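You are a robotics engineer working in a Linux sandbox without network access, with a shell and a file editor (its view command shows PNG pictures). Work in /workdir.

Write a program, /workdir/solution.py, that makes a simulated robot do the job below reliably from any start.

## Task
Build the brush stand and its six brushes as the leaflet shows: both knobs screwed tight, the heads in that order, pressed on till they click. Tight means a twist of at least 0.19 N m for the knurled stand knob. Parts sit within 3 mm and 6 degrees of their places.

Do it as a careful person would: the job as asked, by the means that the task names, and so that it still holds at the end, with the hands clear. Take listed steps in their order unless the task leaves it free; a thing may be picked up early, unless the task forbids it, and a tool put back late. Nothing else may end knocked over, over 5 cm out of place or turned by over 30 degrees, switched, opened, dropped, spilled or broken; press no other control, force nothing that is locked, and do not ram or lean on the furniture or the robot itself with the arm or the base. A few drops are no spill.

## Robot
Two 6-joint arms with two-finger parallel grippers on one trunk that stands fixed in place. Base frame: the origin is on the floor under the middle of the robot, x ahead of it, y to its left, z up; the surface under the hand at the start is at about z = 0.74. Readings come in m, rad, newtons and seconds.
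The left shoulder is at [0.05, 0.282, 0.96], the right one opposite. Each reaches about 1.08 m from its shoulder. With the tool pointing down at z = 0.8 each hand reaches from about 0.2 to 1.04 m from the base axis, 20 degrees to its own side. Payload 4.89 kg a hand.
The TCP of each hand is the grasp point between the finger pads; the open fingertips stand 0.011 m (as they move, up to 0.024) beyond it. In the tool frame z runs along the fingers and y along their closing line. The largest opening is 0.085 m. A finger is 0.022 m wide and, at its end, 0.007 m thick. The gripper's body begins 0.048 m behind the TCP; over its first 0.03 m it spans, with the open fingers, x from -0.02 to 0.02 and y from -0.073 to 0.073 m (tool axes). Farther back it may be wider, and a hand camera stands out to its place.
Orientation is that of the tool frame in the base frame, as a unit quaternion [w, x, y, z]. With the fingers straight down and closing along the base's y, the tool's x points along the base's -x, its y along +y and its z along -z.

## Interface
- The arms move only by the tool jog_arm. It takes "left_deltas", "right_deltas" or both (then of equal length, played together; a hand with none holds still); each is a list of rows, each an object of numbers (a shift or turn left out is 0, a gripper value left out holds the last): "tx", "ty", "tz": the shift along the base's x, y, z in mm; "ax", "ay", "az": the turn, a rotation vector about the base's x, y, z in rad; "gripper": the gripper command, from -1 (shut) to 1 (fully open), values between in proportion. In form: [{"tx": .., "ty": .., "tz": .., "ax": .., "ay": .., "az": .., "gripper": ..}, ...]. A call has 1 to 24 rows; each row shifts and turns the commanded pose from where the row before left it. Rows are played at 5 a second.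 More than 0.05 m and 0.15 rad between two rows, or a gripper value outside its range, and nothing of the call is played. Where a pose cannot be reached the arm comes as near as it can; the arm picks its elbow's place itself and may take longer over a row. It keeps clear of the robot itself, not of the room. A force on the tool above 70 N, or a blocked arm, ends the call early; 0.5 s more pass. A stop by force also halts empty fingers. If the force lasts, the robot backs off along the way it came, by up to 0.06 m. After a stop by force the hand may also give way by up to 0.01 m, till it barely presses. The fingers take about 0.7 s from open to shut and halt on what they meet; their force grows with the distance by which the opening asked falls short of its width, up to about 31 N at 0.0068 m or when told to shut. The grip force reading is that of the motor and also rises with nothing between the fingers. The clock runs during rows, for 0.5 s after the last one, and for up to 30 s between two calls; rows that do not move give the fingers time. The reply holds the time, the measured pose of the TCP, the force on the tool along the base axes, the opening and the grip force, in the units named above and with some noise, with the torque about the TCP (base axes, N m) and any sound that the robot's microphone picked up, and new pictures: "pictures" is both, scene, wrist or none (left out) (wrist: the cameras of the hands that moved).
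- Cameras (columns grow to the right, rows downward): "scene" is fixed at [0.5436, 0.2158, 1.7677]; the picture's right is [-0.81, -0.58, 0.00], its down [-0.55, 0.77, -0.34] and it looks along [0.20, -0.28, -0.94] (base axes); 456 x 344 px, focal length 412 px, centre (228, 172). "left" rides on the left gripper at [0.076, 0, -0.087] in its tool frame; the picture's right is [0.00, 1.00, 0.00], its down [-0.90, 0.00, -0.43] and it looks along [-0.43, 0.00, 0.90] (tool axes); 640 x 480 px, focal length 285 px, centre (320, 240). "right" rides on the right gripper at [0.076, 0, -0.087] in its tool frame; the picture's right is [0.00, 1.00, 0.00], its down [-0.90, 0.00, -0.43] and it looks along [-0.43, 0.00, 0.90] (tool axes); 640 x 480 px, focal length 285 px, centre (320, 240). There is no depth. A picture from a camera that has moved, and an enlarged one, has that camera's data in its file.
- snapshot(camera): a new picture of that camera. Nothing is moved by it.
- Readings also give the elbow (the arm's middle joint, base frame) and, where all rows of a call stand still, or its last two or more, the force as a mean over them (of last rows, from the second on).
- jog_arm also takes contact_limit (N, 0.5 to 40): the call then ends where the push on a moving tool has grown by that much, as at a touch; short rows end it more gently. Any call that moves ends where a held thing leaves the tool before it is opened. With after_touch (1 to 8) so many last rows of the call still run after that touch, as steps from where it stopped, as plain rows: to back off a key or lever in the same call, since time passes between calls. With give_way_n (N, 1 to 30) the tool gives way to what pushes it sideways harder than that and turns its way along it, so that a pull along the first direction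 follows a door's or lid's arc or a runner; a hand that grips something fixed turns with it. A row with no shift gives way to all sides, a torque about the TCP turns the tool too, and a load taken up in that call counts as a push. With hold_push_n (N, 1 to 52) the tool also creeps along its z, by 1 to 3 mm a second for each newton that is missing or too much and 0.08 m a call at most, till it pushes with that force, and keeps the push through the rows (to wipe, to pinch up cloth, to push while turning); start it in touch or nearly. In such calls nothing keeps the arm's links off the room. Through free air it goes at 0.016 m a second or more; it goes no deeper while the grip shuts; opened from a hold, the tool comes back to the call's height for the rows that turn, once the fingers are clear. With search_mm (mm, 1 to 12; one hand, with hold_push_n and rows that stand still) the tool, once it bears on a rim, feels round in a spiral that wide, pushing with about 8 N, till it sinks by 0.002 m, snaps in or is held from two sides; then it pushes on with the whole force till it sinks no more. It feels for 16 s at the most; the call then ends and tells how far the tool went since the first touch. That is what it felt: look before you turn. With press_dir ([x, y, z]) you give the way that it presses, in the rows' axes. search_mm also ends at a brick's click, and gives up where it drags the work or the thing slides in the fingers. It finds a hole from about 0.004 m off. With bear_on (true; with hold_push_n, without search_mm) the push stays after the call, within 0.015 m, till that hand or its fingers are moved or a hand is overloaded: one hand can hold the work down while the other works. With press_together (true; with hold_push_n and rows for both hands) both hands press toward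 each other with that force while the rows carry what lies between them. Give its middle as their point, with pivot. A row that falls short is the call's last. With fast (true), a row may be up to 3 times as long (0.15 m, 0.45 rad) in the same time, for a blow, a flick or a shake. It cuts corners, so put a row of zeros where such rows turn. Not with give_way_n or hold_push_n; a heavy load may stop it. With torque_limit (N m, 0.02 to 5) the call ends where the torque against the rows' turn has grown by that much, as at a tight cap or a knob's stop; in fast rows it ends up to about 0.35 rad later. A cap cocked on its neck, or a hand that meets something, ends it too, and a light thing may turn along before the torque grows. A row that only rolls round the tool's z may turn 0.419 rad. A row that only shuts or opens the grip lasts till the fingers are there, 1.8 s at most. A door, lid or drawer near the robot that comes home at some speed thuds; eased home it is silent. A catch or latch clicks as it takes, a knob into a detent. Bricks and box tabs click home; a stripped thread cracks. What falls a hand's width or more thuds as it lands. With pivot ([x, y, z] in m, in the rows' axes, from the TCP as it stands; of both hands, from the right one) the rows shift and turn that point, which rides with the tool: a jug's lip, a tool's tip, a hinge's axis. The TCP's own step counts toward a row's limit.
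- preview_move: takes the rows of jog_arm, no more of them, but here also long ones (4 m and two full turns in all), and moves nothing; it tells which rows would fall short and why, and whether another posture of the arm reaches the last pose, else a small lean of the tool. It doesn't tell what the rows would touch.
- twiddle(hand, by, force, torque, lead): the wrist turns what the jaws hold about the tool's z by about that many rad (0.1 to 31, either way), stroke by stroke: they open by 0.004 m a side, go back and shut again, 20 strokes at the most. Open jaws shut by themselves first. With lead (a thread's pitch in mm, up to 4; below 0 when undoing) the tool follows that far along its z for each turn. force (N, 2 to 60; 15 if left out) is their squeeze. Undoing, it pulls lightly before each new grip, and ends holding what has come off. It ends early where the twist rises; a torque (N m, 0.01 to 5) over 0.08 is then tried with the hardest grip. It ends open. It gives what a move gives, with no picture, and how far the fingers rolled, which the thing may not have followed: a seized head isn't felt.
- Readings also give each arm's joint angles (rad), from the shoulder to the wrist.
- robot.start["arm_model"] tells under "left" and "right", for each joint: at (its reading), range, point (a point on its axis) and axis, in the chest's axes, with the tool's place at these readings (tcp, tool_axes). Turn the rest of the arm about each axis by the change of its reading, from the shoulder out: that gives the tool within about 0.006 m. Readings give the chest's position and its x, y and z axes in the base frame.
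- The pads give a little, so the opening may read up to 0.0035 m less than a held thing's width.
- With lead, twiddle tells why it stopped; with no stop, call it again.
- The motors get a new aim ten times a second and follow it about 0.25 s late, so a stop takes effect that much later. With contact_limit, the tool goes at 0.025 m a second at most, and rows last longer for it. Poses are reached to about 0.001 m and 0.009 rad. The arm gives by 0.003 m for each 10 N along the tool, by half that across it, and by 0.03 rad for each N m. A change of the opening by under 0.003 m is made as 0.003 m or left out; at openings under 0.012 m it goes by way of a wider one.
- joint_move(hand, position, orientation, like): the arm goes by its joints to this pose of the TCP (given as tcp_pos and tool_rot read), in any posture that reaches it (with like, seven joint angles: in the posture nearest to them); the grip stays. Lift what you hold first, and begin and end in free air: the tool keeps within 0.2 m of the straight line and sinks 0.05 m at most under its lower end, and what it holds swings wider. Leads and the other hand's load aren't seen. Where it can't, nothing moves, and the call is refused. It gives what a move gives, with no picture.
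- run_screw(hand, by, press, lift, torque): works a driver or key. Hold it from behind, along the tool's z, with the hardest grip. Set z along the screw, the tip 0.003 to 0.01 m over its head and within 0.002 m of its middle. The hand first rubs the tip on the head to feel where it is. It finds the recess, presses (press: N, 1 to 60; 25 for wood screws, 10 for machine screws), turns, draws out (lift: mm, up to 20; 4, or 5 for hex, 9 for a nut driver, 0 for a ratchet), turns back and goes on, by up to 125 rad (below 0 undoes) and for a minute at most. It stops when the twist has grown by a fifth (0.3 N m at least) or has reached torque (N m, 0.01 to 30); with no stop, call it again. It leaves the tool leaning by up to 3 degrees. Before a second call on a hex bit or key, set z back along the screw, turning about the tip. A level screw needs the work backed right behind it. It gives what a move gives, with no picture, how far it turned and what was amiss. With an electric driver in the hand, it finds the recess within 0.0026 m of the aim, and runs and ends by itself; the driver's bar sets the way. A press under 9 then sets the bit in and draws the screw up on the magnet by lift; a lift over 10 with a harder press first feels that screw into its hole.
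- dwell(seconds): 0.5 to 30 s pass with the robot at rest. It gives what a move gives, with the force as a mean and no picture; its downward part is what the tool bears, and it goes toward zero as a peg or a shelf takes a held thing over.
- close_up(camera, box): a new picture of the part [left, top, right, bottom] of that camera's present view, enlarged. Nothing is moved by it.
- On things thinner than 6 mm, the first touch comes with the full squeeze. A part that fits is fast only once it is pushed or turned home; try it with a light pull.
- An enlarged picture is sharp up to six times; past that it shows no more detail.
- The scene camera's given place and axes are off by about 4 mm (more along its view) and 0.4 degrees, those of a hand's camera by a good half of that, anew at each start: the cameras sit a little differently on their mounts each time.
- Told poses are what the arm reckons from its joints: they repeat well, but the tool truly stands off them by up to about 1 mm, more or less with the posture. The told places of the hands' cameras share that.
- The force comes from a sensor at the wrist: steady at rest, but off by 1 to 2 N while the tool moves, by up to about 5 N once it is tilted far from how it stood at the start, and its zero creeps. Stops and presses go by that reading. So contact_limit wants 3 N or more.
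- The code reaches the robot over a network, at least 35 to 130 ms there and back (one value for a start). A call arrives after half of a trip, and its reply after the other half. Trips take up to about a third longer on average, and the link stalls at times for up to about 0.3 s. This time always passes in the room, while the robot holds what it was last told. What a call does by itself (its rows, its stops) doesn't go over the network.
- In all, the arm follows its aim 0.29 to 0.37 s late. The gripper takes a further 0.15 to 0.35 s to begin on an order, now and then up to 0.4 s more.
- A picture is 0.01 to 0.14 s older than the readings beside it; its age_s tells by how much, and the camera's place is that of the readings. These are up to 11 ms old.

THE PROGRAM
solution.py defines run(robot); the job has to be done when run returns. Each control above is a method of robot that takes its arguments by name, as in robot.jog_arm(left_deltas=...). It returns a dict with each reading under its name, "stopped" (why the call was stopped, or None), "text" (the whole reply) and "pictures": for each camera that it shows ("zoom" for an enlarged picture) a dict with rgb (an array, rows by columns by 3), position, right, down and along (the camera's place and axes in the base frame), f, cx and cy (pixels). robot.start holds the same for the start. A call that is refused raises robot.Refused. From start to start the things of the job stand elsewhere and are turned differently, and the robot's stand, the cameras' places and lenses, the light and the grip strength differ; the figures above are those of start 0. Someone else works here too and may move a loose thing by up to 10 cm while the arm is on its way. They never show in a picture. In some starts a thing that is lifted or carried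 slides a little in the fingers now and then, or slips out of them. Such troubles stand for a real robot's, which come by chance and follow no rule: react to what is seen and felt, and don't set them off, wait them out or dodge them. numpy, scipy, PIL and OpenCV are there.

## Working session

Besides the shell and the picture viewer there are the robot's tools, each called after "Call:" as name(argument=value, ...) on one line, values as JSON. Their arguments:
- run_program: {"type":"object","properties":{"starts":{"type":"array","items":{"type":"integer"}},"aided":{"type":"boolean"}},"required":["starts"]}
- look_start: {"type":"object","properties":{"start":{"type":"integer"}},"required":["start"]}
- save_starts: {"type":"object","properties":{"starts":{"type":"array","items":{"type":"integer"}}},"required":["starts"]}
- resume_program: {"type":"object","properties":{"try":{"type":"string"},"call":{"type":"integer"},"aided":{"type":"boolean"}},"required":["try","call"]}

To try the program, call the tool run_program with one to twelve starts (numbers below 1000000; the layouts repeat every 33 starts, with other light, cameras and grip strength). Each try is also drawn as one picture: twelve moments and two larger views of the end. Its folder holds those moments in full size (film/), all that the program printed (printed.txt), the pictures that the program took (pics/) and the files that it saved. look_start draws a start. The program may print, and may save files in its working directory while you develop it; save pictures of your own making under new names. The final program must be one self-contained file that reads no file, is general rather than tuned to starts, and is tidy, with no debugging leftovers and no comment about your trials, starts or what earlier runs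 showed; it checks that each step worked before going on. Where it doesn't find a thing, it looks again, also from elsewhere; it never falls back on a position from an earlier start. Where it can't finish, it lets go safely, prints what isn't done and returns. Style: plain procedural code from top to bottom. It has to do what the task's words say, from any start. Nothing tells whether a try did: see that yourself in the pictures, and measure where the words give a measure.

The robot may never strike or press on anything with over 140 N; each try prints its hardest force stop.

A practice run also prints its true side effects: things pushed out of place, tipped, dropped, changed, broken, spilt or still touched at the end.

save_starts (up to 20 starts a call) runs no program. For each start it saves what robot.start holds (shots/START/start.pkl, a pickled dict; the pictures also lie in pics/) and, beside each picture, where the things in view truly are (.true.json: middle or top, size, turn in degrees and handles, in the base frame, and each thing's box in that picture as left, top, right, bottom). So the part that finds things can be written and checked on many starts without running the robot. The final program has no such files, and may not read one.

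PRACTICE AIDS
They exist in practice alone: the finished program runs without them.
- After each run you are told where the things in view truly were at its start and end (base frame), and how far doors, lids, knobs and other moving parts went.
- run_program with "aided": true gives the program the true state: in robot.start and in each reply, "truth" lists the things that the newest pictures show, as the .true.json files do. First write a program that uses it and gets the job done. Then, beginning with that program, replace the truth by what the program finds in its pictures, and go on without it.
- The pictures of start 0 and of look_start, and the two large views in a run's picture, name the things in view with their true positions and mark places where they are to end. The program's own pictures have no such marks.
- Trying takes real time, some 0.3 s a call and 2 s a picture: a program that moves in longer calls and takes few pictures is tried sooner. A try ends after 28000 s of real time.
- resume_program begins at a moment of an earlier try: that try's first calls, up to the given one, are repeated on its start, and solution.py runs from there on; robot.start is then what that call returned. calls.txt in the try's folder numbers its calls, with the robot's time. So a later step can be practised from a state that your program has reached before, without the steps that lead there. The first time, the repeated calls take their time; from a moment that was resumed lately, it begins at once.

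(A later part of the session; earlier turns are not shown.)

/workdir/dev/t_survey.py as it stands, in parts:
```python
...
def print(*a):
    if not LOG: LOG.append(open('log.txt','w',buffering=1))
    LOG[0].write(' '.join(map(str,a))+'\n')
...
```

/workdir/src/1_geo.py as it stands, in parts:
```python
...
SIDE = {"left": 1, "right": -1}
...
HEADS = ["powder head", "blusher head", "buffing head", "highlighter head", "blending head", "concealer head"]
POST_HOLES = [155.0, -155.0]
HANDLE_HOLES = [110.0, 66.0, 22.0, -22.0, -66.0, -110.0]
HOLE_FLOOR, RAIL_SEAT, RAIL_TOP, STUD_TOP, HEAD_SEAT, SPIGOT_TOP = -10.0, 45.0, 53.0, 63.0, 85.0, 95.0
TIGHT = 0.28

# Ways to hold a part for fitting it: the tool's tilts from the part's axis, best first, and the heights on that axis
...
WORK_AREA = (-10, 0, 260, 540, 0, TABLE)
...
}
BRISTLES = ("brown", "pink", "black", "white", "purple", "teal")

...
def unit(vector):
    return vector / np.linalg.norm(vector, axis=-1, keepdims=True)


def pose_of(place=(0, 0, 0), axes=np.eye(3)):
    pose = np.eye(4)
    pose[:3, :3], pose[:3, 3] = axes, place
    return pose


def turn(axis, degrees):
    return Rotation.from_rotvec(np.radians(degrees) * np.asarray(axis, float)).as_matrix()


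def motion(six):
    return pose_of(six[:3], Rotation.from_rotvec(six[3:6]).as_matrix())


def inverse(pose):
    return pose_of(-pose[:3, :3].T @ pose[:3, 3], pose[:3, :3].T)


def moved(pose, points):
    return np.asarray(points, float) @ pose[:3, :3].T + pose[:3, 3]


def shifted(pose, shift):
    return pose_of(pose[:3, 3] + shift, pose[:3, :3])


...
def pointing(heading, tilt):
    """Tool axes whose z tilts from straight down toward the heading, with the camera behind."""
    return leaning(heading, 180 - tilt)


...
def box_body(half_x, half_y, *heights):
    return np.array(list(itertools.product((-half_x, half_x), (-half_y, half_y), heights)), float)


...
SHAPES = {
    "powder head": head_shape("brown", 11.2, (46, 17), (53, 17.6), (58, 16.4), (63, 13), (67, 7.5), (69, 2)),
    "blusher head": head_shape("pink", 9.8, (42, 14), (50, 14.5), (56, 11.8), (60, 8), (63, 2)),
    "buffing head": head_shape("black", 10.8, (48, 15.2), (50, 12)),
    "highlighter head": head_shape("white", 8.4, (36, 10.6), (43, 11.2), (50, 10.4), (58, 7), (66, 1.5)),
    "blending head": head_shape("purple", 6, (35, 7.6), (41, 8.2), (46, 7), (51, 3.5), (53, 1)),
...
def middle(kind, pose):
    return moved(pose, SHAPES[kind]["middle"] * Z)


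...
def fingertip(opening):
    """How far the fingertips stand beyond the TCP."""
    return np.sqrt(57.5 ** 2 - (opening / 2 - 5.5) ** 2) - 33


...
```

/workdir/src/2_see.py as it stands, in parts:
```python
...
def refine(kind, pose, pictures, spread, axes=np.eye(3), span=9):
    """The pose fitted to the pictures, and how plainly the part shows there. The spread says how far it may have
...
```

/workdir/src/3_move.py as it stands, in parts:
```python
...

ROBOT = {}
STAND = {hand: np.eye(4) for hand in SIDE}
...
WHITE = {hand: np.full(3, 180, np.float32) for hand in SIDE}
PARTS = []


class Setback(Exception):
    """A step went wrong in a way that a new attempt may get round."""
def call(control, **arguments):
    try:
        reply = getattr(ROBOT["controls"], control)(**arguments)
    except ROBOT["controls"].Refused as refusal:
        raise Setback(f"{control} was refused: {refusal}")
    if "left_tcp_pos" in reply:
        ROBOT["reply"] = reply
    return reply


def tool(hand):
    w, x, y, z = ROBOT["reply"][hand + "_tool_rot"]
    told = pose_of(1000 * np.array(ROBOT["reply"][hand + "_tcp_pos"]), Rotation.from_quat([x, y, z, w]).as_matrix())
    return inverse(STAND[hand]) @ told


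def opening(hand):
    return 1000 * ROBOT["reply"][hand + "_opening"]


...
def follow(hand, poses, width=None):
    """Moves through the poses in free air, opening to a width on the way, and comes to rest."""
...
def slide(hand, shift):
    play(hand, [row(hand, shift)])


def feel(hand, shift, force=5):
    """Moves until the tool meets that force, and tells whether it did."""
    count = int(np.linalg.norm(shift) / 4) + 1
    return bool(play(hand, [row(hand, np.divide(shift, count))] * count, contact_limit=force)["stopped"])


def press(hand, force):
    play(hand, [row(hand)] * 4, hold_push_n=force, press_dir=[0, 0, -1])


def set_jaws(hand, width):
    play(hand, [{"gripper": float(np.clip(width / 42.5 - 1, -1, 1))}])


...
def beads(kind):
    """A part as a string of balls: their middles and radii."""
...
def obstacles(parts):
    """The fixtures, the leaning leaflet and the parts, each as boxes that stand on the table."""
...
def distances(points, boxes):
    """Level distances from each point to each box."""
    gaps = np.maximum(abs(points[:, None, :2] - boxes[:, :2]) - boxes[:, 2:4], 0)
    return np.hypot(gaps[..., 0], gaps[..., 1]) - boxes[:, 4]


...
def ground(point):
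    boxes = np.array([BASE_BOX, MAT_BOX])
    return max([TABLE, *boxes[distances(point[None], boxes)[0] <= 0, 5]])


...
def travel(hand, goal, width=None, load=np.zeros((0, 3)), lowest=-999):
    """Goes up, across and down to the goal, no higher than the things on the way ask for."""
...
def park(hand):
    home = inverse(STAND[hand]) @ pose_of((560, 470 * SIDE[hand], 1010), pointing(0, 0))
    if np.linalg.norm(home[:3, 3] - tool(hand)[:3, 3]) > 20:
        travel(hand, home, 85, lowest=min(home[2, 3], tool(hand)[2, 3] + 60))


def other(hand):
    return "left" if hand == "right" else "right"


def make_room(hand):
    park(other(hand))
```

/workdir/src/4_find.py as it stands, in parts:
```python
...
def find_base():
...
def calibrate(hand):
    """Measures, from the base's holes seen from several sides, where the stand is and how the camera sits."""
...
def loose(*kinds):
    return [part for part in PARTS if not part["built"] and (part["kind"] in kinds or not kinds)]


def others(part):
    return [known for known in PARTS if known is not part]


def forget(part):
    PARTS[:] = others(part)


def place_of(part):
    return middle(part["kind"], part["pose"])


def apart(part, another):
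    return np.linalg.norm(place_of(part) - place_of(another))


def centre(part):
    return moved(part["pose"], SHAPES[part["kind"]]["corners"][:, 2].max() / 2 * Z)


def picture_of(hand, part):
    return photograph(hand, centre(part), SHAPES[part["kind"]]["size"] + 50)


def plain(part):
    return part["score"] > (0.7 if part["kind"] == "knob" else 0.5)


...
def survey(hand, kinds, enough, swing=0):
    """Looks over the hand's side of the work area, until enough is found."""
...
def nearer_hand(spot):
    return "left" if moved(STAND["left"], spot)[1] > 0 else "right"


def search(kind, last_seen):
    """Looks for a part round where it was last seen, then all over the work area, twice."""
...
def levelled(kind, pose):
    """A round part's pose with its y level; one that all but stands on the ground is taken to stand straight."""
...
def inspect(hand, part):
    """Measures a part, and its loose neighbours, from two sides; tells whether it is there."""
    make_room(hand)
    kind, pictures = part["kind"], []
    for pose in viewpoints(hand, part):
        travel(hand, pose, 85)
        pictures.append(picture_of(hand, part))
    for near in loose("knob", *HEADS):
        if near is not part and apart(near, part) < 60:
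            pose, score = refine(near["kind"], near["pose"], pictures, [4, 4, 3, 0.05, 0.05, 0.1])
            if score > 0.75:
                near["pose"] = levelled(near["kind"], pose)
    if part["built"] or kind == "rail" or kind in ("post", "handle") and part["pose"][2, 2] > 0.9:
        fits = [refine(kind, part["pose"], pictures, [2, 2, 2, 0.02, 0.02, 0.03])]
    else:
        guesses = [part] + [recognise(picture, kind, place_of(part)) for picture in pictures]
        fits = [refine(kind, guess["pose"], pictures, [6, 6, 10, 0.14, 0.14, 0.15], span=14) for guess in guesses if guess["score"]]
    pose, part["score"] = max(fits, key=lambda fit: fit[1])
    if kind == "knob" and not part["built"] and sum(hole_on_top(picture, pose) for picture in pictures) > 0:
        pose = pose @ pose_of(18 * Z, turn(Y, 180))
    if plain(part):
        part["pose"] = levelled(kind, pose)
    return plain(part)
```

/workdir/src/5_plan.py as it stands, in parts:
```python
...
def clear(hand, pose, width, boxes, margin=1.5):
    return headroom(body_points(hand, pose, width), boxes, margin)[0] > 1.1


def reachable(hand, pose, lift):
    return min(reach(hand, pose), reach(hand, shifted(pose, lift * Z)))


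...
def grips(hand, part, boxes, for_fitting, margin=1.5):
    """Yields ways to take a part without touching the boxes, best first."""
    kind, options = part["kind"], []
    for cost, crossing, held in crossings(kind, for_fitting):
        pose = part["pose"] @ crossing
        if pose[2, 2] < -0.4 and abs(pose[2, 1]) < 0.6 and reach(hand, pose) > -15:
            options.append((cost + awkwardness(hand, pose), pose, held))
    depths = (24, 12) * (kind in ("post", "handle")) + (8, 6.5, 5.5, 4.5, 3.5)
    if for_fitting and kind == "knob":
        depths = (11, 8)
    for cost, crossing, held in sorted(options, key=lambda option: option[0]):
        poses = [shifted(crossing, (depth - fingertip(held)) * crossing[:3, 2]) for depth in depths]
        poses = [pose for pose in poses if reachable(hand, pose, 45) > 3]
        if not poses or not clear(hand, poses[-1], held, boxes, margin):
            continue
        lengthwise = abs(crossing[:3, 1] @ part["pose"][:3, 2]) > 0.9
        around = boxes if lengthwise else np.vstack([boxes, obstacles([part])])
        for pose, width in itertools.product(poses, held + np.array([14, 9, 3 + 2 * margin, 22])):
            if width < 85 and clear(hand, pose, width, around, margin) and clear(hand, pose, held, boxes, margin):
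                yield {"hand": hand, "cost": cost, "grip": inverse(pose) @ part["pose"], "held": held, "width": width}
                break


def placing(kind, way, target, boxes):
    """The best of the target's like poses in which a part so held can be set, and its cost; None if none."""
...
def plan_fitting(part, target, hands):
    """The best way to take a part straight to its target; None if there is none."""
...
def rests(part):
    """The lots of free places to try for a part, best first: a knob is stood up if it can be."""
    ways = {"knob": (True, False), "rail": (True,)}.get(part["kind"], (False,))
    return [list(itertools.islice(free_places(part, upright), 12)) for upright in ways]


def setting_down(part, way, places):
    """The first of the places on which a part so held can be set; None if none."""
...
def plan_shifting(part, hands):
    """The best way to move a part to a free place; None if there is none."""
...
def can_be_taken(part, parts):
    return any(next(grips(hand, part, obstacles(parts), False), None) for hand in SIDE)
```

```bash
cd /workdir && grep -h -o -i "heard[^\\n]\{0,60\}" runs/017_start0/*.txt | head -3; grep -h -i "twist\|strokes" runs/01[4-6]*/log.txt | cut -c1-260 | head -5
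python - <<'E'
p='src/1_geo.py'; s=open(p).read()
s=s.replace('(89,))','(87,))')
s=s.replace('''TIGHT = 0.28
''','''TIGHT, THREAD_PITCH = 0.27, 1.25

# For each kind: the height of its lower end where it meets what takes it, and the height below which it is in.
FITS = {"post": (0, -6), "rail": (STUD_TOP, RAIL_SEAT + 3.5), "knob": (STUD_TOP, STUD_TOP - 1.5), "handle": (RAIL_TOP, -5)}
FITS |= {kind: (SPIGOT_TOP, SPIGOT_TOP - 3.5) for kind in HEADS}
''')
open(p,'w').write(s)
p='src/5_plan.py'; s=open(p).read()
s=s.replace('''    depths = (24, 12) * (kind in ("post", "handle")) + (8, 6.5, 5.5, 4.5, 3.5)
    if for_fitting and kind == "knob":
        depths = (11, 8)
''','''    depths = (8, 6.5, 5.5, 4.5, 3.5)
    if for_fitting and kind != "rail" and part["pose"][2, 2] > 0.9:
        depths = (11, 8) if kind == "knob" else (16, 12)
''')
s+='''

def pushers(part, direction, distance):
    """Yields the hands and tool poses from which shut fingers can push a part that far."""
    middles, radii = beads(part["kind"])
    places, boxes = moved(part["pose"], middles), obstacles(others(part))
    spot = np.average(places, axis=0, weights=radii ** 2)
    start = spot - (np.max((spot - places) @ direction + radii) + 17) * direction
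    start[2] = max(ground(start), ground(spot)) + 3
    heading = np.degrees(np.arctan2(direction[1], direction[0]))
    for outward, roll, hand in itertools.product((0, 12, 25), (0, 180, 90, -90), SIDE):
        axes = turn(Y, -outward) @ pointing(heading + roll, 0)
        pose = pose_of(start - fingertip(0) * axes[:, 2] + 0.2 * outward * Z, axes)
        path = [shifted(pose, step * direction) for step in np.linspace(0, distance + 6, 9)]
        if all(reachable(hand, step, 45) > 3 and clear(hand, step, 0, boxes) for step in path):
            yield hand, pose


def plan_pushing(part):
    """A way to push a part from where it cannot be taken to where it can, as (hand, tool pose, shift); None if none."""
    middles, radii = beads(part["kind"])
    places, walls = moved(part["pose"], middles), obstacles(others(part))
    walls = walls[walls[:, 5] > ground(centre(part)) + 2]
    gaps = np.min(distances(places, walls) - radii[:, None], axis=0)
    directions = [turn(Z, heading) @ X for heading in range(0, 360, 15)]
    directions.sort(key=lambda direction: -abs(direction @ part["pose"][:3, 2]))
    for distance, direction in itertools.product((25, 45, 70, 100), directions):
        path = [places + step * direction for step in np.linspace(5, distance, 8)]
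        if all(np.all(np.min(distances(step, walls) - radii[:, None], axis=0) > np.minimum(gaps, 2) - 1.5) for step in path) \\
                and ground(centre(part) + (distance + 15) * direction) == ground(centre(part)) \\
                and np.all(distances(path[-1], np.array([WORK_AREA])) + np.array([WORK_AREA])[:, 4] <= 0) and path[-1][:, 0].min() > -215:
            pusher = next(pushers(part, direction, distance), None)
            if pusher and can_be_taken(part | {"pose": shifted(part["pose"], (distance - 6) * direction)}, others(part)):
                return *pusher, distance * direction
    return None
'''
s=s.replace("                and np.all(distances(path[-1], np.array([WORK_AREA])) + np.array([WORK_AREA])[:, 4] <= 0) and path[-1][:, 0].min() > -215:","                and np.all(distances(path[-1], np.array([WORK_AREA])) <= 0) and path[-1][:, 0].min() > -215:")
open(p,'w').write(s)

p='src/3_move.py'; s=open(p).read()
s=s.replace('''        ROBOT["reply"] = reply
    return reply''','''        ROBOT["reply"] = reply
        ROBOT["clicks"] += "snap" in reply["text"]
    return reply''').replace("ROBOT = {}",'ROBOT = {"clicks": 0}').replace("PARTS = []\n","PARTS = []\nHELD = {}\n")
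s=s.replace('''def feel(hand, shift, force=5):
    """Moves until the tool meets that force, and tells whether it did."""
    count = int(np.linalg.norm(shift) / 4) + 1
''','''def feel(hand, shift, force=5, step=4):
    """Moves until the push on the tool has grown by that force, and tells whether it did."""
    count = int(np.linalg.norm(shift) / step) + 1
''')
open(p,'w').write(s)

p='src/4_find.py'; s=open(p).read()
s=s.replace('''            pose, score = refine(near["kind"], near["pose"], pictures, [4, 4, 3, 0.05, 0.05, 0.1])
''','''            pose, score = refine(near["kind"], near["pose"], pictures, LYING_SPREAD, span=14)
''').replace('''[6, 6, 10, 0.14, 0.14, 0.15], span=14)''','''LYING_SPREAD, span=14)''')
s=s.replace('''        part["pose"] = levelled(kind, pose)
    return plain(part)''','''        part.update(pose=levelled(kind, pose), measured=hand)
    return plain(part)''')
open(p,'w').write(s)
p='src/1_geo.py'; s=open(p).read()
s=s.replace('''BRISTLES = (''','''LYING_SPREAD = [6, 6, 10, 0.14, 0.14, 0.15]
BRISTLES = (''')
open(p,'w').write(s)
E
cat > src/6_handle.py <<'E'


# ---------------------------------------------------------------- Taking and setting down

def measure(hand, part):
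    """Has the hand measure a loose part; one that is no longer there is looked for."""
    if part.get("measured") != hand and not inspect(hand, part):
        forget(part)
        search(part["kind"], place_of(part))
        raise Setback(f"the {part['kind']} was not where it had been")


def prepare(part, plan):
    """The way to take a part that plan(hands) finds, once the hand that takes it has measured it; None if none."""
    way = plan(SIDE)
    first = way["hand"] if way else nearer_hand(place_of(part))
    for hand in (first, other(first)):
        if hand == first or plan([hand]):
            measure(hand, part)
            way = plan([hand])
            if way:
                return way
    return None


def held_pose(way):
    return tool(way["hand"]) @ way["grip"]


def check_hold(way):
    if not -6 < opening(way["hand"]) - way["held"] < 4:
        raise Setback(f"the {way['hand']} hand does not hold the {way['part']['kind']}")


def take(part, way):
    """Closes the fingers on a part and lifts it."""
    hand, kind = way["hand"], part["kind"]
    make_room(hand)
    travel(hand, shifted(part["pose"] @ inverse(way["grip"]), 45 * Z), way["width"])
    pose, score = refine(kind, part["pose"], [picture_of(hand, part)], [1.5, 1.5, 0.3, 0.01, 0.01, 0.03])
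    part["measured"], drift = None, np.linalg.norm(pose[:3, 3] - part["pose"][:3, 3])
    if score < 0.55 * part["score"] or drift > 4:
        raise Setback(f"the {kind} has moved")
    if drift > 1.2 and kind in HEADS + ["knob"]:
        part["pose"] = pose
    goal = part["pose"] @ inverse(way["grip"])
    follow(hand, [shifted(goal, 45 * Z)])
    if feel(hand, goal[:3, 3] - tool(hand)[:3, 3]):
        if tool(hand)[2, 3] > goal[2, 3] + 2.5:
            raise Setback(f"the fingers met something on their way to the {kind}")
        slide(hand, Z)
    set_jaws(hand, 0)
    landing = moved(inverse(tool(hand)), goal[:3, 3]) * (1, 0, 1)
    way.update(part=part, grip=shifted(way["grip"], landing))
    check_hold(way)
    forget(part)
    HELD[hand] = way
    follow(hand, [shifted(tool(hand), 45 * Z)])
    check_hold(way)


def carry(way, pose):
    """Brings the held part to a pose in free air."""
    hand, kind = way["hand"], way["part"]["kind"]
    middles, radii = beads(kind)
    skin = SHAPES[kind]["corners"][::8] if kind != "rail" else np.linspace(box_body(18, 0, 0) - 170 * Y, box_body(18, 0, 0) + 170 * Y, 30)
    load = moved(way["grip"], np.vstack([np.reshape(skin, (-1, 3)), middles * (kind != "rail")]))
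    travel(hand, pose @ inverse(way["grip"]), load=load)
    check_hold(way)


def look_at_grip(way):
    """Measures how the part sits in the fingers, where it may have slid down or swung."""
    hand, kind, before = way["hand"], way["part"]["kind"], held_pose(way)
    picture, closing = picture_of(hand, {"kind": kind, "pose": before}), tool(hand)[:3, 1]
    ahead = unit(np.cross(closing, Z))
    axes = np.column_stack([ahead, closing, np.cross(ahead, closing)])
    pose, score = refine(kind, before, [picture], [0.5, 0.3, 0.5, 0.004, 0.02, 0.004], axes, span=5)
    slid, better = refine(kind, before, [picture], [1.5, 0.3, 6, 0.004, 0.08, 0.004], axes, span=14)
    if better > score + 0.08 or np.linalg.norm(middle(kind, pose) - middle(kind, before)) > 2.5:
        pose, score = slid, better
    if score < 0.25:
        raise Setback(f"the {kind} does not sit well in the fingers")
    way["grip"] = inverse(tool(hand)) @ pose


def let_go(way, built):
    """Opens the fingers, draws them back and notes where the part is left."""
    hand, part = way["hand"], way["part"]
    part.update(pose=levelled(part["kind"], held_pose(way)), built=built, measured=None)
    del HELD[hand]
    PARTS.append(part)
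    set_jaws(hand, way["held"] + 10)
    back = -tool(hand)[:3, 2] if built else Z
    follow(hand, [shifted(tool(hand), 40 * back)])


def set_down(way):
    """Puts the held part on a free place of the mat."""
    hand, part = way["hand"], way["part"]
    for places in rests(part):
        pose = setting_down(part, way, places)
        if pose is not None:
            carry(way, shifted(pose, 18 * Z))
            feel(hand, -19 * Z, 4, 2)
            return let_go(way, False)
    raise Setback(f"there is no place to put the {part['kind']} down")


def push(part, hand, pose, shift):
    """Pushes a part along the ground with the shut fingers."""
    make_room(hand)
    travel(hand, shifted(pose, 45 * Z), 0)
    part["measured"] = None
    if not feel(hand, pose[:3, 3] - tool(hand)[:3, 3]):
        feel(hand, shift + 6 * unit(shift), 7)
        part["pose"] = shifted(part["pose"], (tool(hand)[:3, 3] - pose[:3, 3] - 6 * unit(shift)) * (1, 1, 0))
        slide(hand, -4 * unit(shift))
    follow(hand, [shifted(tool(hand), 45 * Z)])


def shift(part):
    """Moves a part to a free place if a hand can take it, and tells whether it did."""
    way = prepare(part, lambda hands: plan_shifting(part, hands))
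    if way:
        take(part, way)
        set_down(way)
    return bool(way)


def get_at(part):
    """Does one thing toward having a part where a hand can take it as it should: shifts it, or a neighbour that is
    in the way, or else pushes one of them."""
    near = sorted((known for known in loose("knob", *HEADS) if known is not part and apart(known, part) < 80),
                  key=lambda known: apart(known, part))
    if shift(part):
        return
    if can_be_taken(part, [known for known in others(part) if not any(known is one for one in near)]):
        if any(shift(neighbour) for neighbour in near):
            return
    for candidate in [part] + near:
        plan = plan_pushing(candidate)
        if plan:
            return push(candidate, *plan)
    if not any(shift(neighbour) for neighbour in near):
        raise Setback(f"the {part['kind']} cannot be got at")


def recover():
    """Brings both hands back to free air, empty: a part still held is put down, one that fell is looked for."""
    for hand in SIDE:
        way = HELD.get(hand)
        if way and opening(hand) > 6:
            feel(hand, max(FITS[way["part"]["kind"]][0] + 10 - held_pose(way)[2, 3], 5) * Z, 15)
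            set_down(way)
        elif way:
            del HELD[hand]
            search(way["part"]["kind"], held_pose(way)[:3, 3])
        elif tool(hand)[2, 3] < 110:
            set_jaws(hand, opening(hand) + 6)
            feel(hand, 45 * Z, 10)


def persist(attempts, step, *arguments):
    """Repeats a step until it tells that it is done."""
    trouble = None
    for _ in range(attempts):
        try:
            if trouble:
                recover()
            trouble = None
            if step(*arguments):
                return
        except Setback as setback:
            trouble = setback
            print(f"Setback: {setback}")
    raise trouble or Setback("the attempts ran out")
E
cat > src/7_build.py <<'E'


# ---------------------------------------------------------------- Building

def aim(way, pose):
    """Brings the held part to a pose as exactly as the arm can. A swing of the wrist lets it land anew."""
    hand = way["hand"]
    follow(hand, [pose @ inverse(way["grip"])])
    for _ in range(6):
        if way["part"]["kind"] != "rail" or abs(held_pose(way)[:3, 1] @ pose[:3, 0]) < 0.002:
            break
        goal = pose @ inverse(way["grip"])
        follow(hand, [pose_of(goal[:3, 3], turn(Z, 2.5) @ goal[:3, :3]), goal])
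    miss = (pose[:3, 3] - held_pose(way)[:3, 3]) * (1, 1, 0)
    if np.linalg.norm(miss) > 0.5:
        slide(hand, miss)


def hops(pitch):
    """Level offsets in widening rings."""
    rings = [(0, 1), (1, 6), (1.9, 10), (2.8, 14)]
    return [radius * pitch * turn(Z, 360 * k / count + 90) @ X for radius, count in rings for k in range(count)]


def lower_in(way, target):
    """Lowers the held part into or onto what takes it; where it meets a rim, lifts it a little and tries beside."""
    hand, kind = way["hand"], way["part"]["kind"]
    entry, caught = FITS[kind]
    placed = placing(kind, way, target, obstacles(PARTS))
    if not placed:
        raise Setback(f"the {kind} cannot be brought to its place as it is held")
    pose = placed[0]
    carry(way, shifted(pose, (entry + 18 - pose[2, 3]) * Z))
    look_at_grip(way)
    level = entry + 5
    for hop in hops(1.1 if kind == "rail" else 1.5):
        trial = shifted(pose, hop + (level - pose[2, 3]) * Z)
        if kind == "handle" and level < 30:
            # It is through the rail by now, so its foot is swung about the rail's hole.
            trial = trial @ motion([0, 0, 0, *np.cross(hop, Z) @ pose[:3, :3] / (RAIL_TOP - 4 - level)])
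        aim(way, trial)
        feel(hand, (pose[2, 3] - 3 - level) * Z, 5, 3 if kind == "handle" else 2)
        press(hand, 6 if kind in ("rail", "knob") else 10)
        check_hold(way)
        if held_pose(way)[2, 3] < caught:
            return
        level = held_pose(way)[2, 3] + 4
        slide(hand, 7 * Z)
        if kind != "handle" or level > 30:
            look_at_grip(way)
    raise Setback(f"the {kind} did not go in")


def screw_tight(way):
    hand = way["hand"]
    for _ in range(6):
        text = call("twiddle", hand=hand, by=31, torque=TIGHT, lead=THREAD_PITCH)["text"]
        if "rose to the torque" in text:
            return True
        if "hold nothing" in text:
            break
    return False


def click_on(way):
    """Presses the held head down until it clicks, taking a new grip if the fingers slide on it."""
    hand, clicks = way["hand"], way["clicks"]
    for _ in range(3):
        start = tool(hand)
        if ROBOT["clicks"] == clicks:
            feel(hand, (HEAD_SEAT - 8 - held_pose(way)[2, 3]) * Z, 24, 1)
        if ROBOT["clicks"] > clicks:
            return True
        set_jaws(hand, way["held"] + 8)
        follow(hand, [start])
        set_jaws(hand, 0)
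    return False


def in_place(part, target):
    off = part["pose"][:3, 3] - target[:3, 3]
    return np.hypot(*off[:2]) < 2.8 and abs(off[2]) < 2 and part["pose"][:3, 2] @ target[:3, 2] > np.cos(np.radians(5))


def sighted(hand, kind, target):
    """The target, moved to where the hand's camera finds the studs or the spigot that take the part."""
    under = "handle" if kind in HEADS else "post"
    holders = [part for part in PARTS if part["built"] and part["kind"] == under
               and (kind == "rail" or abs(part["pose"][1, 3] - target[1, 3]) < 10)]
    if kind == "knob":
        holders = [{"kind": "stud", "pose": target, "built": True, "score": 1}]
    if kind in ("post", "handle") or not all([inspect(hand, holder) for holder in holders]):
        return target
    tops = np.array([moved(holder["pose"], SHAPES[holder["kind"]]["size"] * Z) for holder in holders])
    swing = np.degrees(np.arctan2(tops[-1, 0] - tops[0, 0], tops[0, 1] - tops[-1, 1])) if kind == "rail" else 0
    return pose_of((*tops.mean(axis=0)[:2], target[2, 3]), turn(Z, swing))


def fit(kind, target):
    """One attempt at fitting a part of that kind; tells whether it is in its place."""
    if not loose(kind):
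        search(kind, target[:3, 3])
    part = min(loose(kind), key=lambda part: np.linalg.norm((place_of(part) - target[:3, 3]) * (3, 1, 0) + 300 * X))
    way = prepare(part, lambda hands: plan_fitting(part, target, hands))
    if not way:
        get_at(part)
        return False
    hand, way["clicks"] = way["hand"], ROBOT["clicks"]
    seat = sighted(hand, kind, target)
    take(part, way)
    lower_in(way, seat)
    fast = screw_tight(way) if kind == "knob" else click_on(way) if kind in HEADS else True
    let_go(way, True)
    part["pose"] = shifted(part["pose"], seat[:3, 3] - part["pose"][:3, 3])
    if not (inspect(hand, part) and in_place(part, target) and fast):
        part.update(built=False, measured=None)
        raise Setback(f"the {kind} does not sit as it should")
    return True


def steps():
    """The leaflet's steps as (kind, place). The handles go in from the end that is farthest from their rack."""
    jobs = [("post", y, HOLE_FLOOR) for y in POST_HOLES] + [("rail", 0, RAIL_SEAT)] + [("knob", y, RAIL_TOP) for y in POST_HOLES[::-1]]
    jobs += [("handle", y, HOLE_FLOOR) for y in HANDLE_HOLES[::-1]] + [(kind, y, HEAD_SEAT) for kind, y in zip(HEADS, HANDLE_HOLES)]
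    return [(kind, pose_of((0, y, z))) for kind, y, z in jobs]


def clear_ahead(part):
    """Moves a part that the growing stand would put out of the hands' reach, or that lies in the stand's way."""
    stand = [{"kind": kind, "pose": pose} for kind, pose in steps() if part["kind"] in HEADS or kind in ("post", "rail")]
    if not any(known is part for known in PARTS) or can_be_taken(part, stand):
        return True
    measure(nearer_hand(place_of(part)), part)
    return can_be_taken(part, stand) or shift(part) or True


def get_to_know():
    first = find_base()
    for hand in (first, other(first)):
        make_room(hand)
        if not (calibrate(hand) or calibrate(hand)):
            raise Setback(f"the {hand} camera cannot make out the base")
        survey(hand, HEADS + ["knob"], lambda: False)


def run(robot):
    ROBOT.update(controls=robot, reply=robot.start)
    left_to_do = steps()
    try:
        get_to_know()
        while left_to_do:
            kind, target = left_to_do[0]
            if kind in ("post", "handle") and not any(part["built"] and part["kind"] == kind for part in PARTS):
                for part in loose("knob", *HEADS):
                    persist(4, clear_ahead, part)
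            persist(10, fit, kind, target)
            left_to_do.pop(0)
    except Setback as setback:
        print(f"Stopped: {setback}. Not done: " + ", ".join(kind for kind, _ in left_to_do))
    for hand in SIDE:
        park(hand)
E
python /tmp/p.py
```

```text
heard: s
heard: s
tw t 91.9 p [0.8165, -0.1557, 0.8655] F [-0.3, -0.1, 0.5] T [0.0, -0.05, 0.02] open 0.0 24.8 stop the jaws are shut, and hold nothing ['fingers rolled: 0.0', 'strokes: 0', 'stopped: the jaws are shut, and hold nothing']
tw t 166.4 p [0.8161, -0.155, 0.8674] F [0.0, -0.2, -0.1] T [0.03, 0.01, 0.01] open 0.0384 0.1 stop None ['fingers rolled: 18.151', 'strokes: 7']
tw t 228.7 p [0.8167, -0.155, 0.8654] F [-0.3, 0.4, -0.4] T [-0.05, -0.07, 0.02] open 0.0387 0.1 stop None ['fingers rolled: 15.708', 'strokes: 6']
tw t 273.9 p [0.8172, -0.1549, 0.865] F [-0.1, 0.0, -0.8] T [0.01, -0.03, 0.02] open 0.0384 0.1 stop the twist at the wrist rose to the torque asked for ['fingers rolled: 4.346', 'strokes: 5', 'stopped: the twist at the wrist rose to the torque asked for']
14 37 EARLY0 powd NONE | EARLY0 blus NONE | knob shift:r T0 tilt10 side0 26/40 | EARLY5 powd NONE | EARLY5 blus NONE | powd shift:NONE | blus shift:NONE
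15 17 EARLY0 blus NONE | EARLY5 blus NONE | powd shift:r T80 tilt1 side-0 16/30 | blus shift:NONE
21 34 EARLY0 conc NONE | knob shift:r T0 tilt0 side0 26/40 | EARLY5 conc NONE | blus shift:r T90 tilt13 side8 63/77 | blen shift:r T90 tilt10 side1 53/67 | conc shift:NONE
24 13 knob shift:r T0 tilt0 side0 26/40 | knob shift:NONE | conc shift:l T95 tilt10 side-10 16/30
26 9 knob shift:r T0 tilt0 side0 26/40 | blus shift:l T95 tilt12 side0 16/30 | high shift:r T95 tilt10 side0 16/30
29 3 knob shift:r T90 tilt2 side-0 26/40
32 14 knob shift:r T0 tilt0 side0 26/40 | knob shift:r T55 tilt37 side10 26/40 | high shift:r T80 tilt4 side-0 22/36 | conc shift:l T95 tilt0 side0 13/27
5 31 EARLY0 powd NONE | knob shift:r T0 tilt0 side0 26/40 | knob shift:r T15 tilt15 side0 26/40 | EARLY5 powd NONE | powd shift:NONE | blus shift:l T80 tilt2 side-0 29/43 | blen shift:r T80 tilt10 side-0 16/30
```

```bash
cd /workdir && wc -l src/*.py && cat src/1_geo.py
```

```text
  176 src/1_geo.py
  248 src/2_see.py
  224 src/3_move.py
  239 src/4_find.py
  175 src/5_plan.py
  177 src/6_handle.py
  161 src/7_build.py
 1400 total
"""Builds the make-up brush stand: posts, rail, knobs, handles, heads.

Lengths are in mm. Places are given in the stand's frame, whose origin is the middle of the marble base's top;
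each hand measures that frame with its own camera. A pose is a 4 x 4 matrix. A part's z runs from the end that
goes down to the end that goes up, and its origin is the middle of the lower end.
"""
import functools
import itertools

import cv2
import numpy as np
from scipy.spatial.transform import Rotation

X, Y, Z = np.eye(3)
SIDE = {"left": 1, "right": -1}

# The kit.
HEADS = ["powder head", "blusher head", "buffing head", "highlighter head", "blending head", "concealer head"]
POST_HOLES = [155.0, -155.0]
HANDLE_HOLES = [110.0, 66.0, 22.0, -22.0, -66.0, -110.0]
HOLE_FLOOR, RAIL_SEAT, RAIL_TOP, STUD_TOP, HEAD_SEAT, SPIGOT_TOP = -10.0, 45.0, 53.0, 63.0, 85.0, 95.0
TIGHT, THREAD_PITCH = 0.27, 1.25

# For each kind: the height of its lower end where it meets what takes it, and the height below which it is in.
FITS = {"post": (0, -6), "rail": (STUD_TOP, RAIL_SEAT + 3.5), "knob": (STUD_TOP, STUD_TOP - 1.5), "handle": (RAIL_TOP, -5)}
FITS |= {kind: (SPIGOT_TOP, SPIGOT_TOP - 3.5) for kind in HEADS}

# Ways to hold a part for fitting it: the tool's tilts from the part's axis, best first, and the heights on that axis
# at which the fingers cross it. Heads that flare are held by the straight end of the ferrule.
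GRIPS = {"post": ((45, 55, 35, 65), (42,)), "rail": ((40, 25, 10), (4,)), "knob": ((0,), (18,)),
         "handle": ((45, 55, 65, 35), (87,))}
GRIPS |= {kind: ((70, 75, 62, 55), (2, -1) if kind in HEADS[:4] else (7, 3, 11, -1)) for kind in HEADS}

# The work place: heights, and boxes as (middle x, middle y, half x, half y, corner radius, top).
TABLE, MAT = -38.0, -20.0
MAT_BOX = (-30, 0, 171, 370, 0, MAT)
BASE_BOX = (0, 0, 37.5, 175, 0, 0)
RAIL_BOX = (0, 0, 18, 170, 0, RAIL_TOP)
FIXTURES = [MAT_BOX, BASE_BOX, (70, -280, 18, 51, 0, -7), (9, 250, 77, 14, 0, 12), (9, 310, 77, 14, 0, 12),
            (105, 88, 30, 6, 0, -10), (105, -88, 30, 6, 0, -10)]
FIXTURES += [(-123, y, 0, 0, 4.5, -9) for y in np.linspace(-172.5, 172.5, 6)]
RACKED = [("rail", (105, 0, -10))] + [("post", (70, y, MAT)) for y in (-252, -308)]
RACKED += [("handle", (x, y, MAT)) for x in (-50, 10, 70) for y in (250, 310)]
WORK_AREA = (-10, 0, 260, 540, 0, TABLE)
LEAFLET_FOOT, LEAFLET_HALF_WIDTH = 180, 270

# Colours beside the marble's white: hue, its tolerance, least and most saturation, least and most brightness.
COLOURS = {
    "gold": (42, 13, 0.48, 1.1, 0.15, 9), "brown": (20, 10, 0.3, 0.7, 0.06, 0.6), "pink": (340, 13, 0.3, 0.65, 0.2, 9),
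    "purple": (268, 22, 0.3, 1.1, 0.08, 9), "teal": (175, 22, 0.3, 1.1, 0.08, 9), "black": (0, 999, -1, 0.28, -1, 0.36),
    "white": (0, 999, -1, 0.18, 0.36, 9), "rose": (0, 19, 0.12, 0.36, 0.25, 9), "copper": (11, 13, 0.26, 0.66, 0.2, 9),
    "steel": (0, 999, -1, 0.16, 0.2, 9), "walnut": (22, 12, 0.24, 0.8, 0.1, 0.58), "marble": (0, 999, -1, 0.4, 0.42, 9),
}
LYING_SPREAD = [6, 6, 10, 0.14, 0.14, 0.15]
BRISTLES = ("brown", "pink", "black", "white", "purple", "teal")

# The robot: the camera on the tool, and the arm's base, links and wrist.
CAMERA_PLACE = np.array([76.0, 0.0, -87.0])
CAMERA_AXES = np.array([[0, -0.9025, -0.4307], [1, 0, 0], [0, -0.4307, 0.9025]])
ARM_BASE, UPPER_ARM, FOREARM, ARM_OFFSET, WRIST, TOOL = (60, 420, 960), 425, 392, 134, 100, 242
MOST_ROLL = 2.95

# Views for the left hand, mirrored for the right, as (x, y, heading, tilt).
CALIBRATION_VIEWS = [(0, 70, 0, -15), (0, 100, 70, 10), (0, 110, 20, 35), (0, 0, 0, 30), (0, -110, -15, 35),
                     (0, -40, -60, 25), (0, 40, -90, 0), (0, 60, -140, 0)]
SURVEY_VIEWS = [(40, 90, -80, 10), (-130, 110, 0, -10), (-110, 330, 0, 0), (120, 280, 0, 5), (30, 400, 80, 0)]


def unit(vector):
    return vector / np.linalg.norm(vector, axis=-1, keepdims=True)


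def pose_of(place=(0, 0, 0), axes=np.eye(3)):
    pose = np.eye(4)
    pose[:3, :3], pose[:3, 3] = axes, place
    return pose


def turn(axis, degrees):
    return Rotation.from_rotvec(np.radians(degrees) * np.asarray(axis, float)).as_matrix()


def motion(six):
    return pose_of(six[:3], Rotation.from_rotvec(six[3:6]).as_matrix())


def inverse(pose):
    return pose_of(-pose[:3, :3].T @ pose[:3, 3], pose[:3, :3].T)


def moved(pose, points):
    return np.asarray(points, float) @ pose[:3, :3].T + pose[:3, 3]


def shifted(pose, shift):
    return pose_of(pose[:3, 3] + shift, pose[:3, :3])


def leaning(heading, lean):
    """Axes whose z leans from straight up toward the heading and whose y stays level."""
    return turn(Z, heading) @ turn(Y, lean)


def pointing(heading, tilt):
    """Tool axes whose z tilts from straight down toward the heading, with the camera behind."""
    return leaning(heading, 180 - tilt)


def round_body(*profile):
    angles = np.linspace(0, 2 * np.pi, 48, endpoint=False)
    return np.array([(r * np.cos(a), r * np.sin(a), z) for z, r in profile for a in angles])


def box_body(half_x, half_y, *heights):
    return np.array(list(itertools.product((-half_x, half_x), (-half_y, half_y), heights)), float)


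def shape_of(colours, pieces, holes, height, width):
    """A shape: the colours it is known by, its convex pieces with their colours, its holes with the side they face,
    the height of its first colour's middle, and the width at which it is held."""
    corners = np.vstack([points for _, points in pieces or holes])
    return {"colours": colours, "pieces": pieces, "holes": holes, "middle": height, "width": width, "corners": corners,
            "size": np.ptp(corners, axis=0).max()}


def head_shape(colour, flare, *bristles):
    pieces = [("gold", round_body((0, 7.9), (13, 7.9))), ("gold", round_body((13, 7.9), (28, flare))),
              (colour, round_body((28, flare), *bristles))]
    return shape_of(["gold", colour], pieces, [(-1, round_body((0, 4.45)))], 14, 15.8)


def row_of_holes(for_handles, for_posts):
    return [(1, for_handles + y * Y) for y in HANDLE_HOLES] + [(1, for_posts + y * Y) for y in POST_HOLES]


SHAPES = {
    "powder head": head_shape("brown", 11.2, (46, 17), (53, 17.6), (58, 16.4), (63, 13), (67, 7.5), (69, 2)),
    "blusher head": head_shape("pink", 9.8, (42, 14), (50, 14.5), (56, 11.8), (60, 8), (63, 2)),
    "buffing head": head_shape("black", 10.8, (48, 15.2), (50, 12)),
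    "highlighter head": head_shape("white", 8.4, (36, 10.6), (43, 11.2), (50, 10.4), (58, 7), (66, 1.5)),
    "blending head": head_shape("purple", 6, (35, 7.6), (41, 8.2), (46, 7), (51, 3.5), (53, 1)),
    "concealer head": head_shape("teal", 5.5, (34, 6.4), (39, 6.1), (42, 4.5), (45, 1)),
    "knob": shape_of(["gold"], [("gold", round_body((0, 11.9), (1, 12.75), (17, 12.75), (18, 11.9)))], [], 9, 25.5),
    "handle": shape_of(["rose"], [("rose", round_body((0, 4.7), (20, 6.1), (32, 6.7), (45, 6.95), (70, 6.95), (96, 6.7))),
                                  ("steel", round_body((96, 4.5), (105, 4.5)))], [], 55, 13.5),
    "post": shape_of(["copper"], [("copper", box_body(7.8, 7.8, 0, 55)), ("steel", round_body((55, 3.8), (72, 3.8), (73, 2.8)))],
                     [], 28, 15.8),
    "stud": shape_of(["steel"], [("steel", round_body((0, 3.8), (9, 3.8), (10, 2.8)))], [], 5, 7.6),
    "rail": shape_of(["walnut"], [("walnut", box_body(18, 170, 0, 8))],
                     row_of_holes(round_body((8, 7.5)), round_body((8, 4.5))), 4, 36),
    "base": shape_of(["marble"], [], row_of_holes(round_body((0, 5.85)), box_body(8.5, 8.5, 0)), 0, 75),
}


def middle(kind, pose):
    return moved(pose, SHAPES[kind]["middle"] * Z)


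def resting(kind, spot, axes):
    """The pose of a part that has its middle at the spot."""
    return pose_of(spot - SHAPES[kind]["middle"] * axes[:, 2], axes)


def fingertip(opening):
    """How far the fingertips stand beyond the TCP."""
    return np.sqrt(57.5 ** 2 - (opening / 2 - 5.5) ** 2) - 33


def gripper_boxes(opening):
    """The hand as boxes (low corner, high corner) in tool axes."""
    tip, pad = fingertip(opening), opening / 2
    finger = np.array([[(-11, pad, tip - 6), (11, pad + 6.5, tip)], [(-11, pad, tip - 38), (11, pad + 13, tip - 6)],
                       [(-14, pad + 6, tip - 60), (14, pad + 33, tip - 38)], [(-20, pad / 2, -97), (20, 66 + pad / 4, tip - 60)]])
    body = [[(-20, -40, -97), (20, 40, -48)], [(-38, -38, -160), (38, 38, -97)], [(-55, -25, -122), (-30, 25, -80)],
            [(63, -25, -117), (95, 25, -82)], [(-42, -42, -285), (42, 42, -160)]]
    return np.vstack([finger, np.sort(finger * (1, -1, 1), axis=1), body])
```

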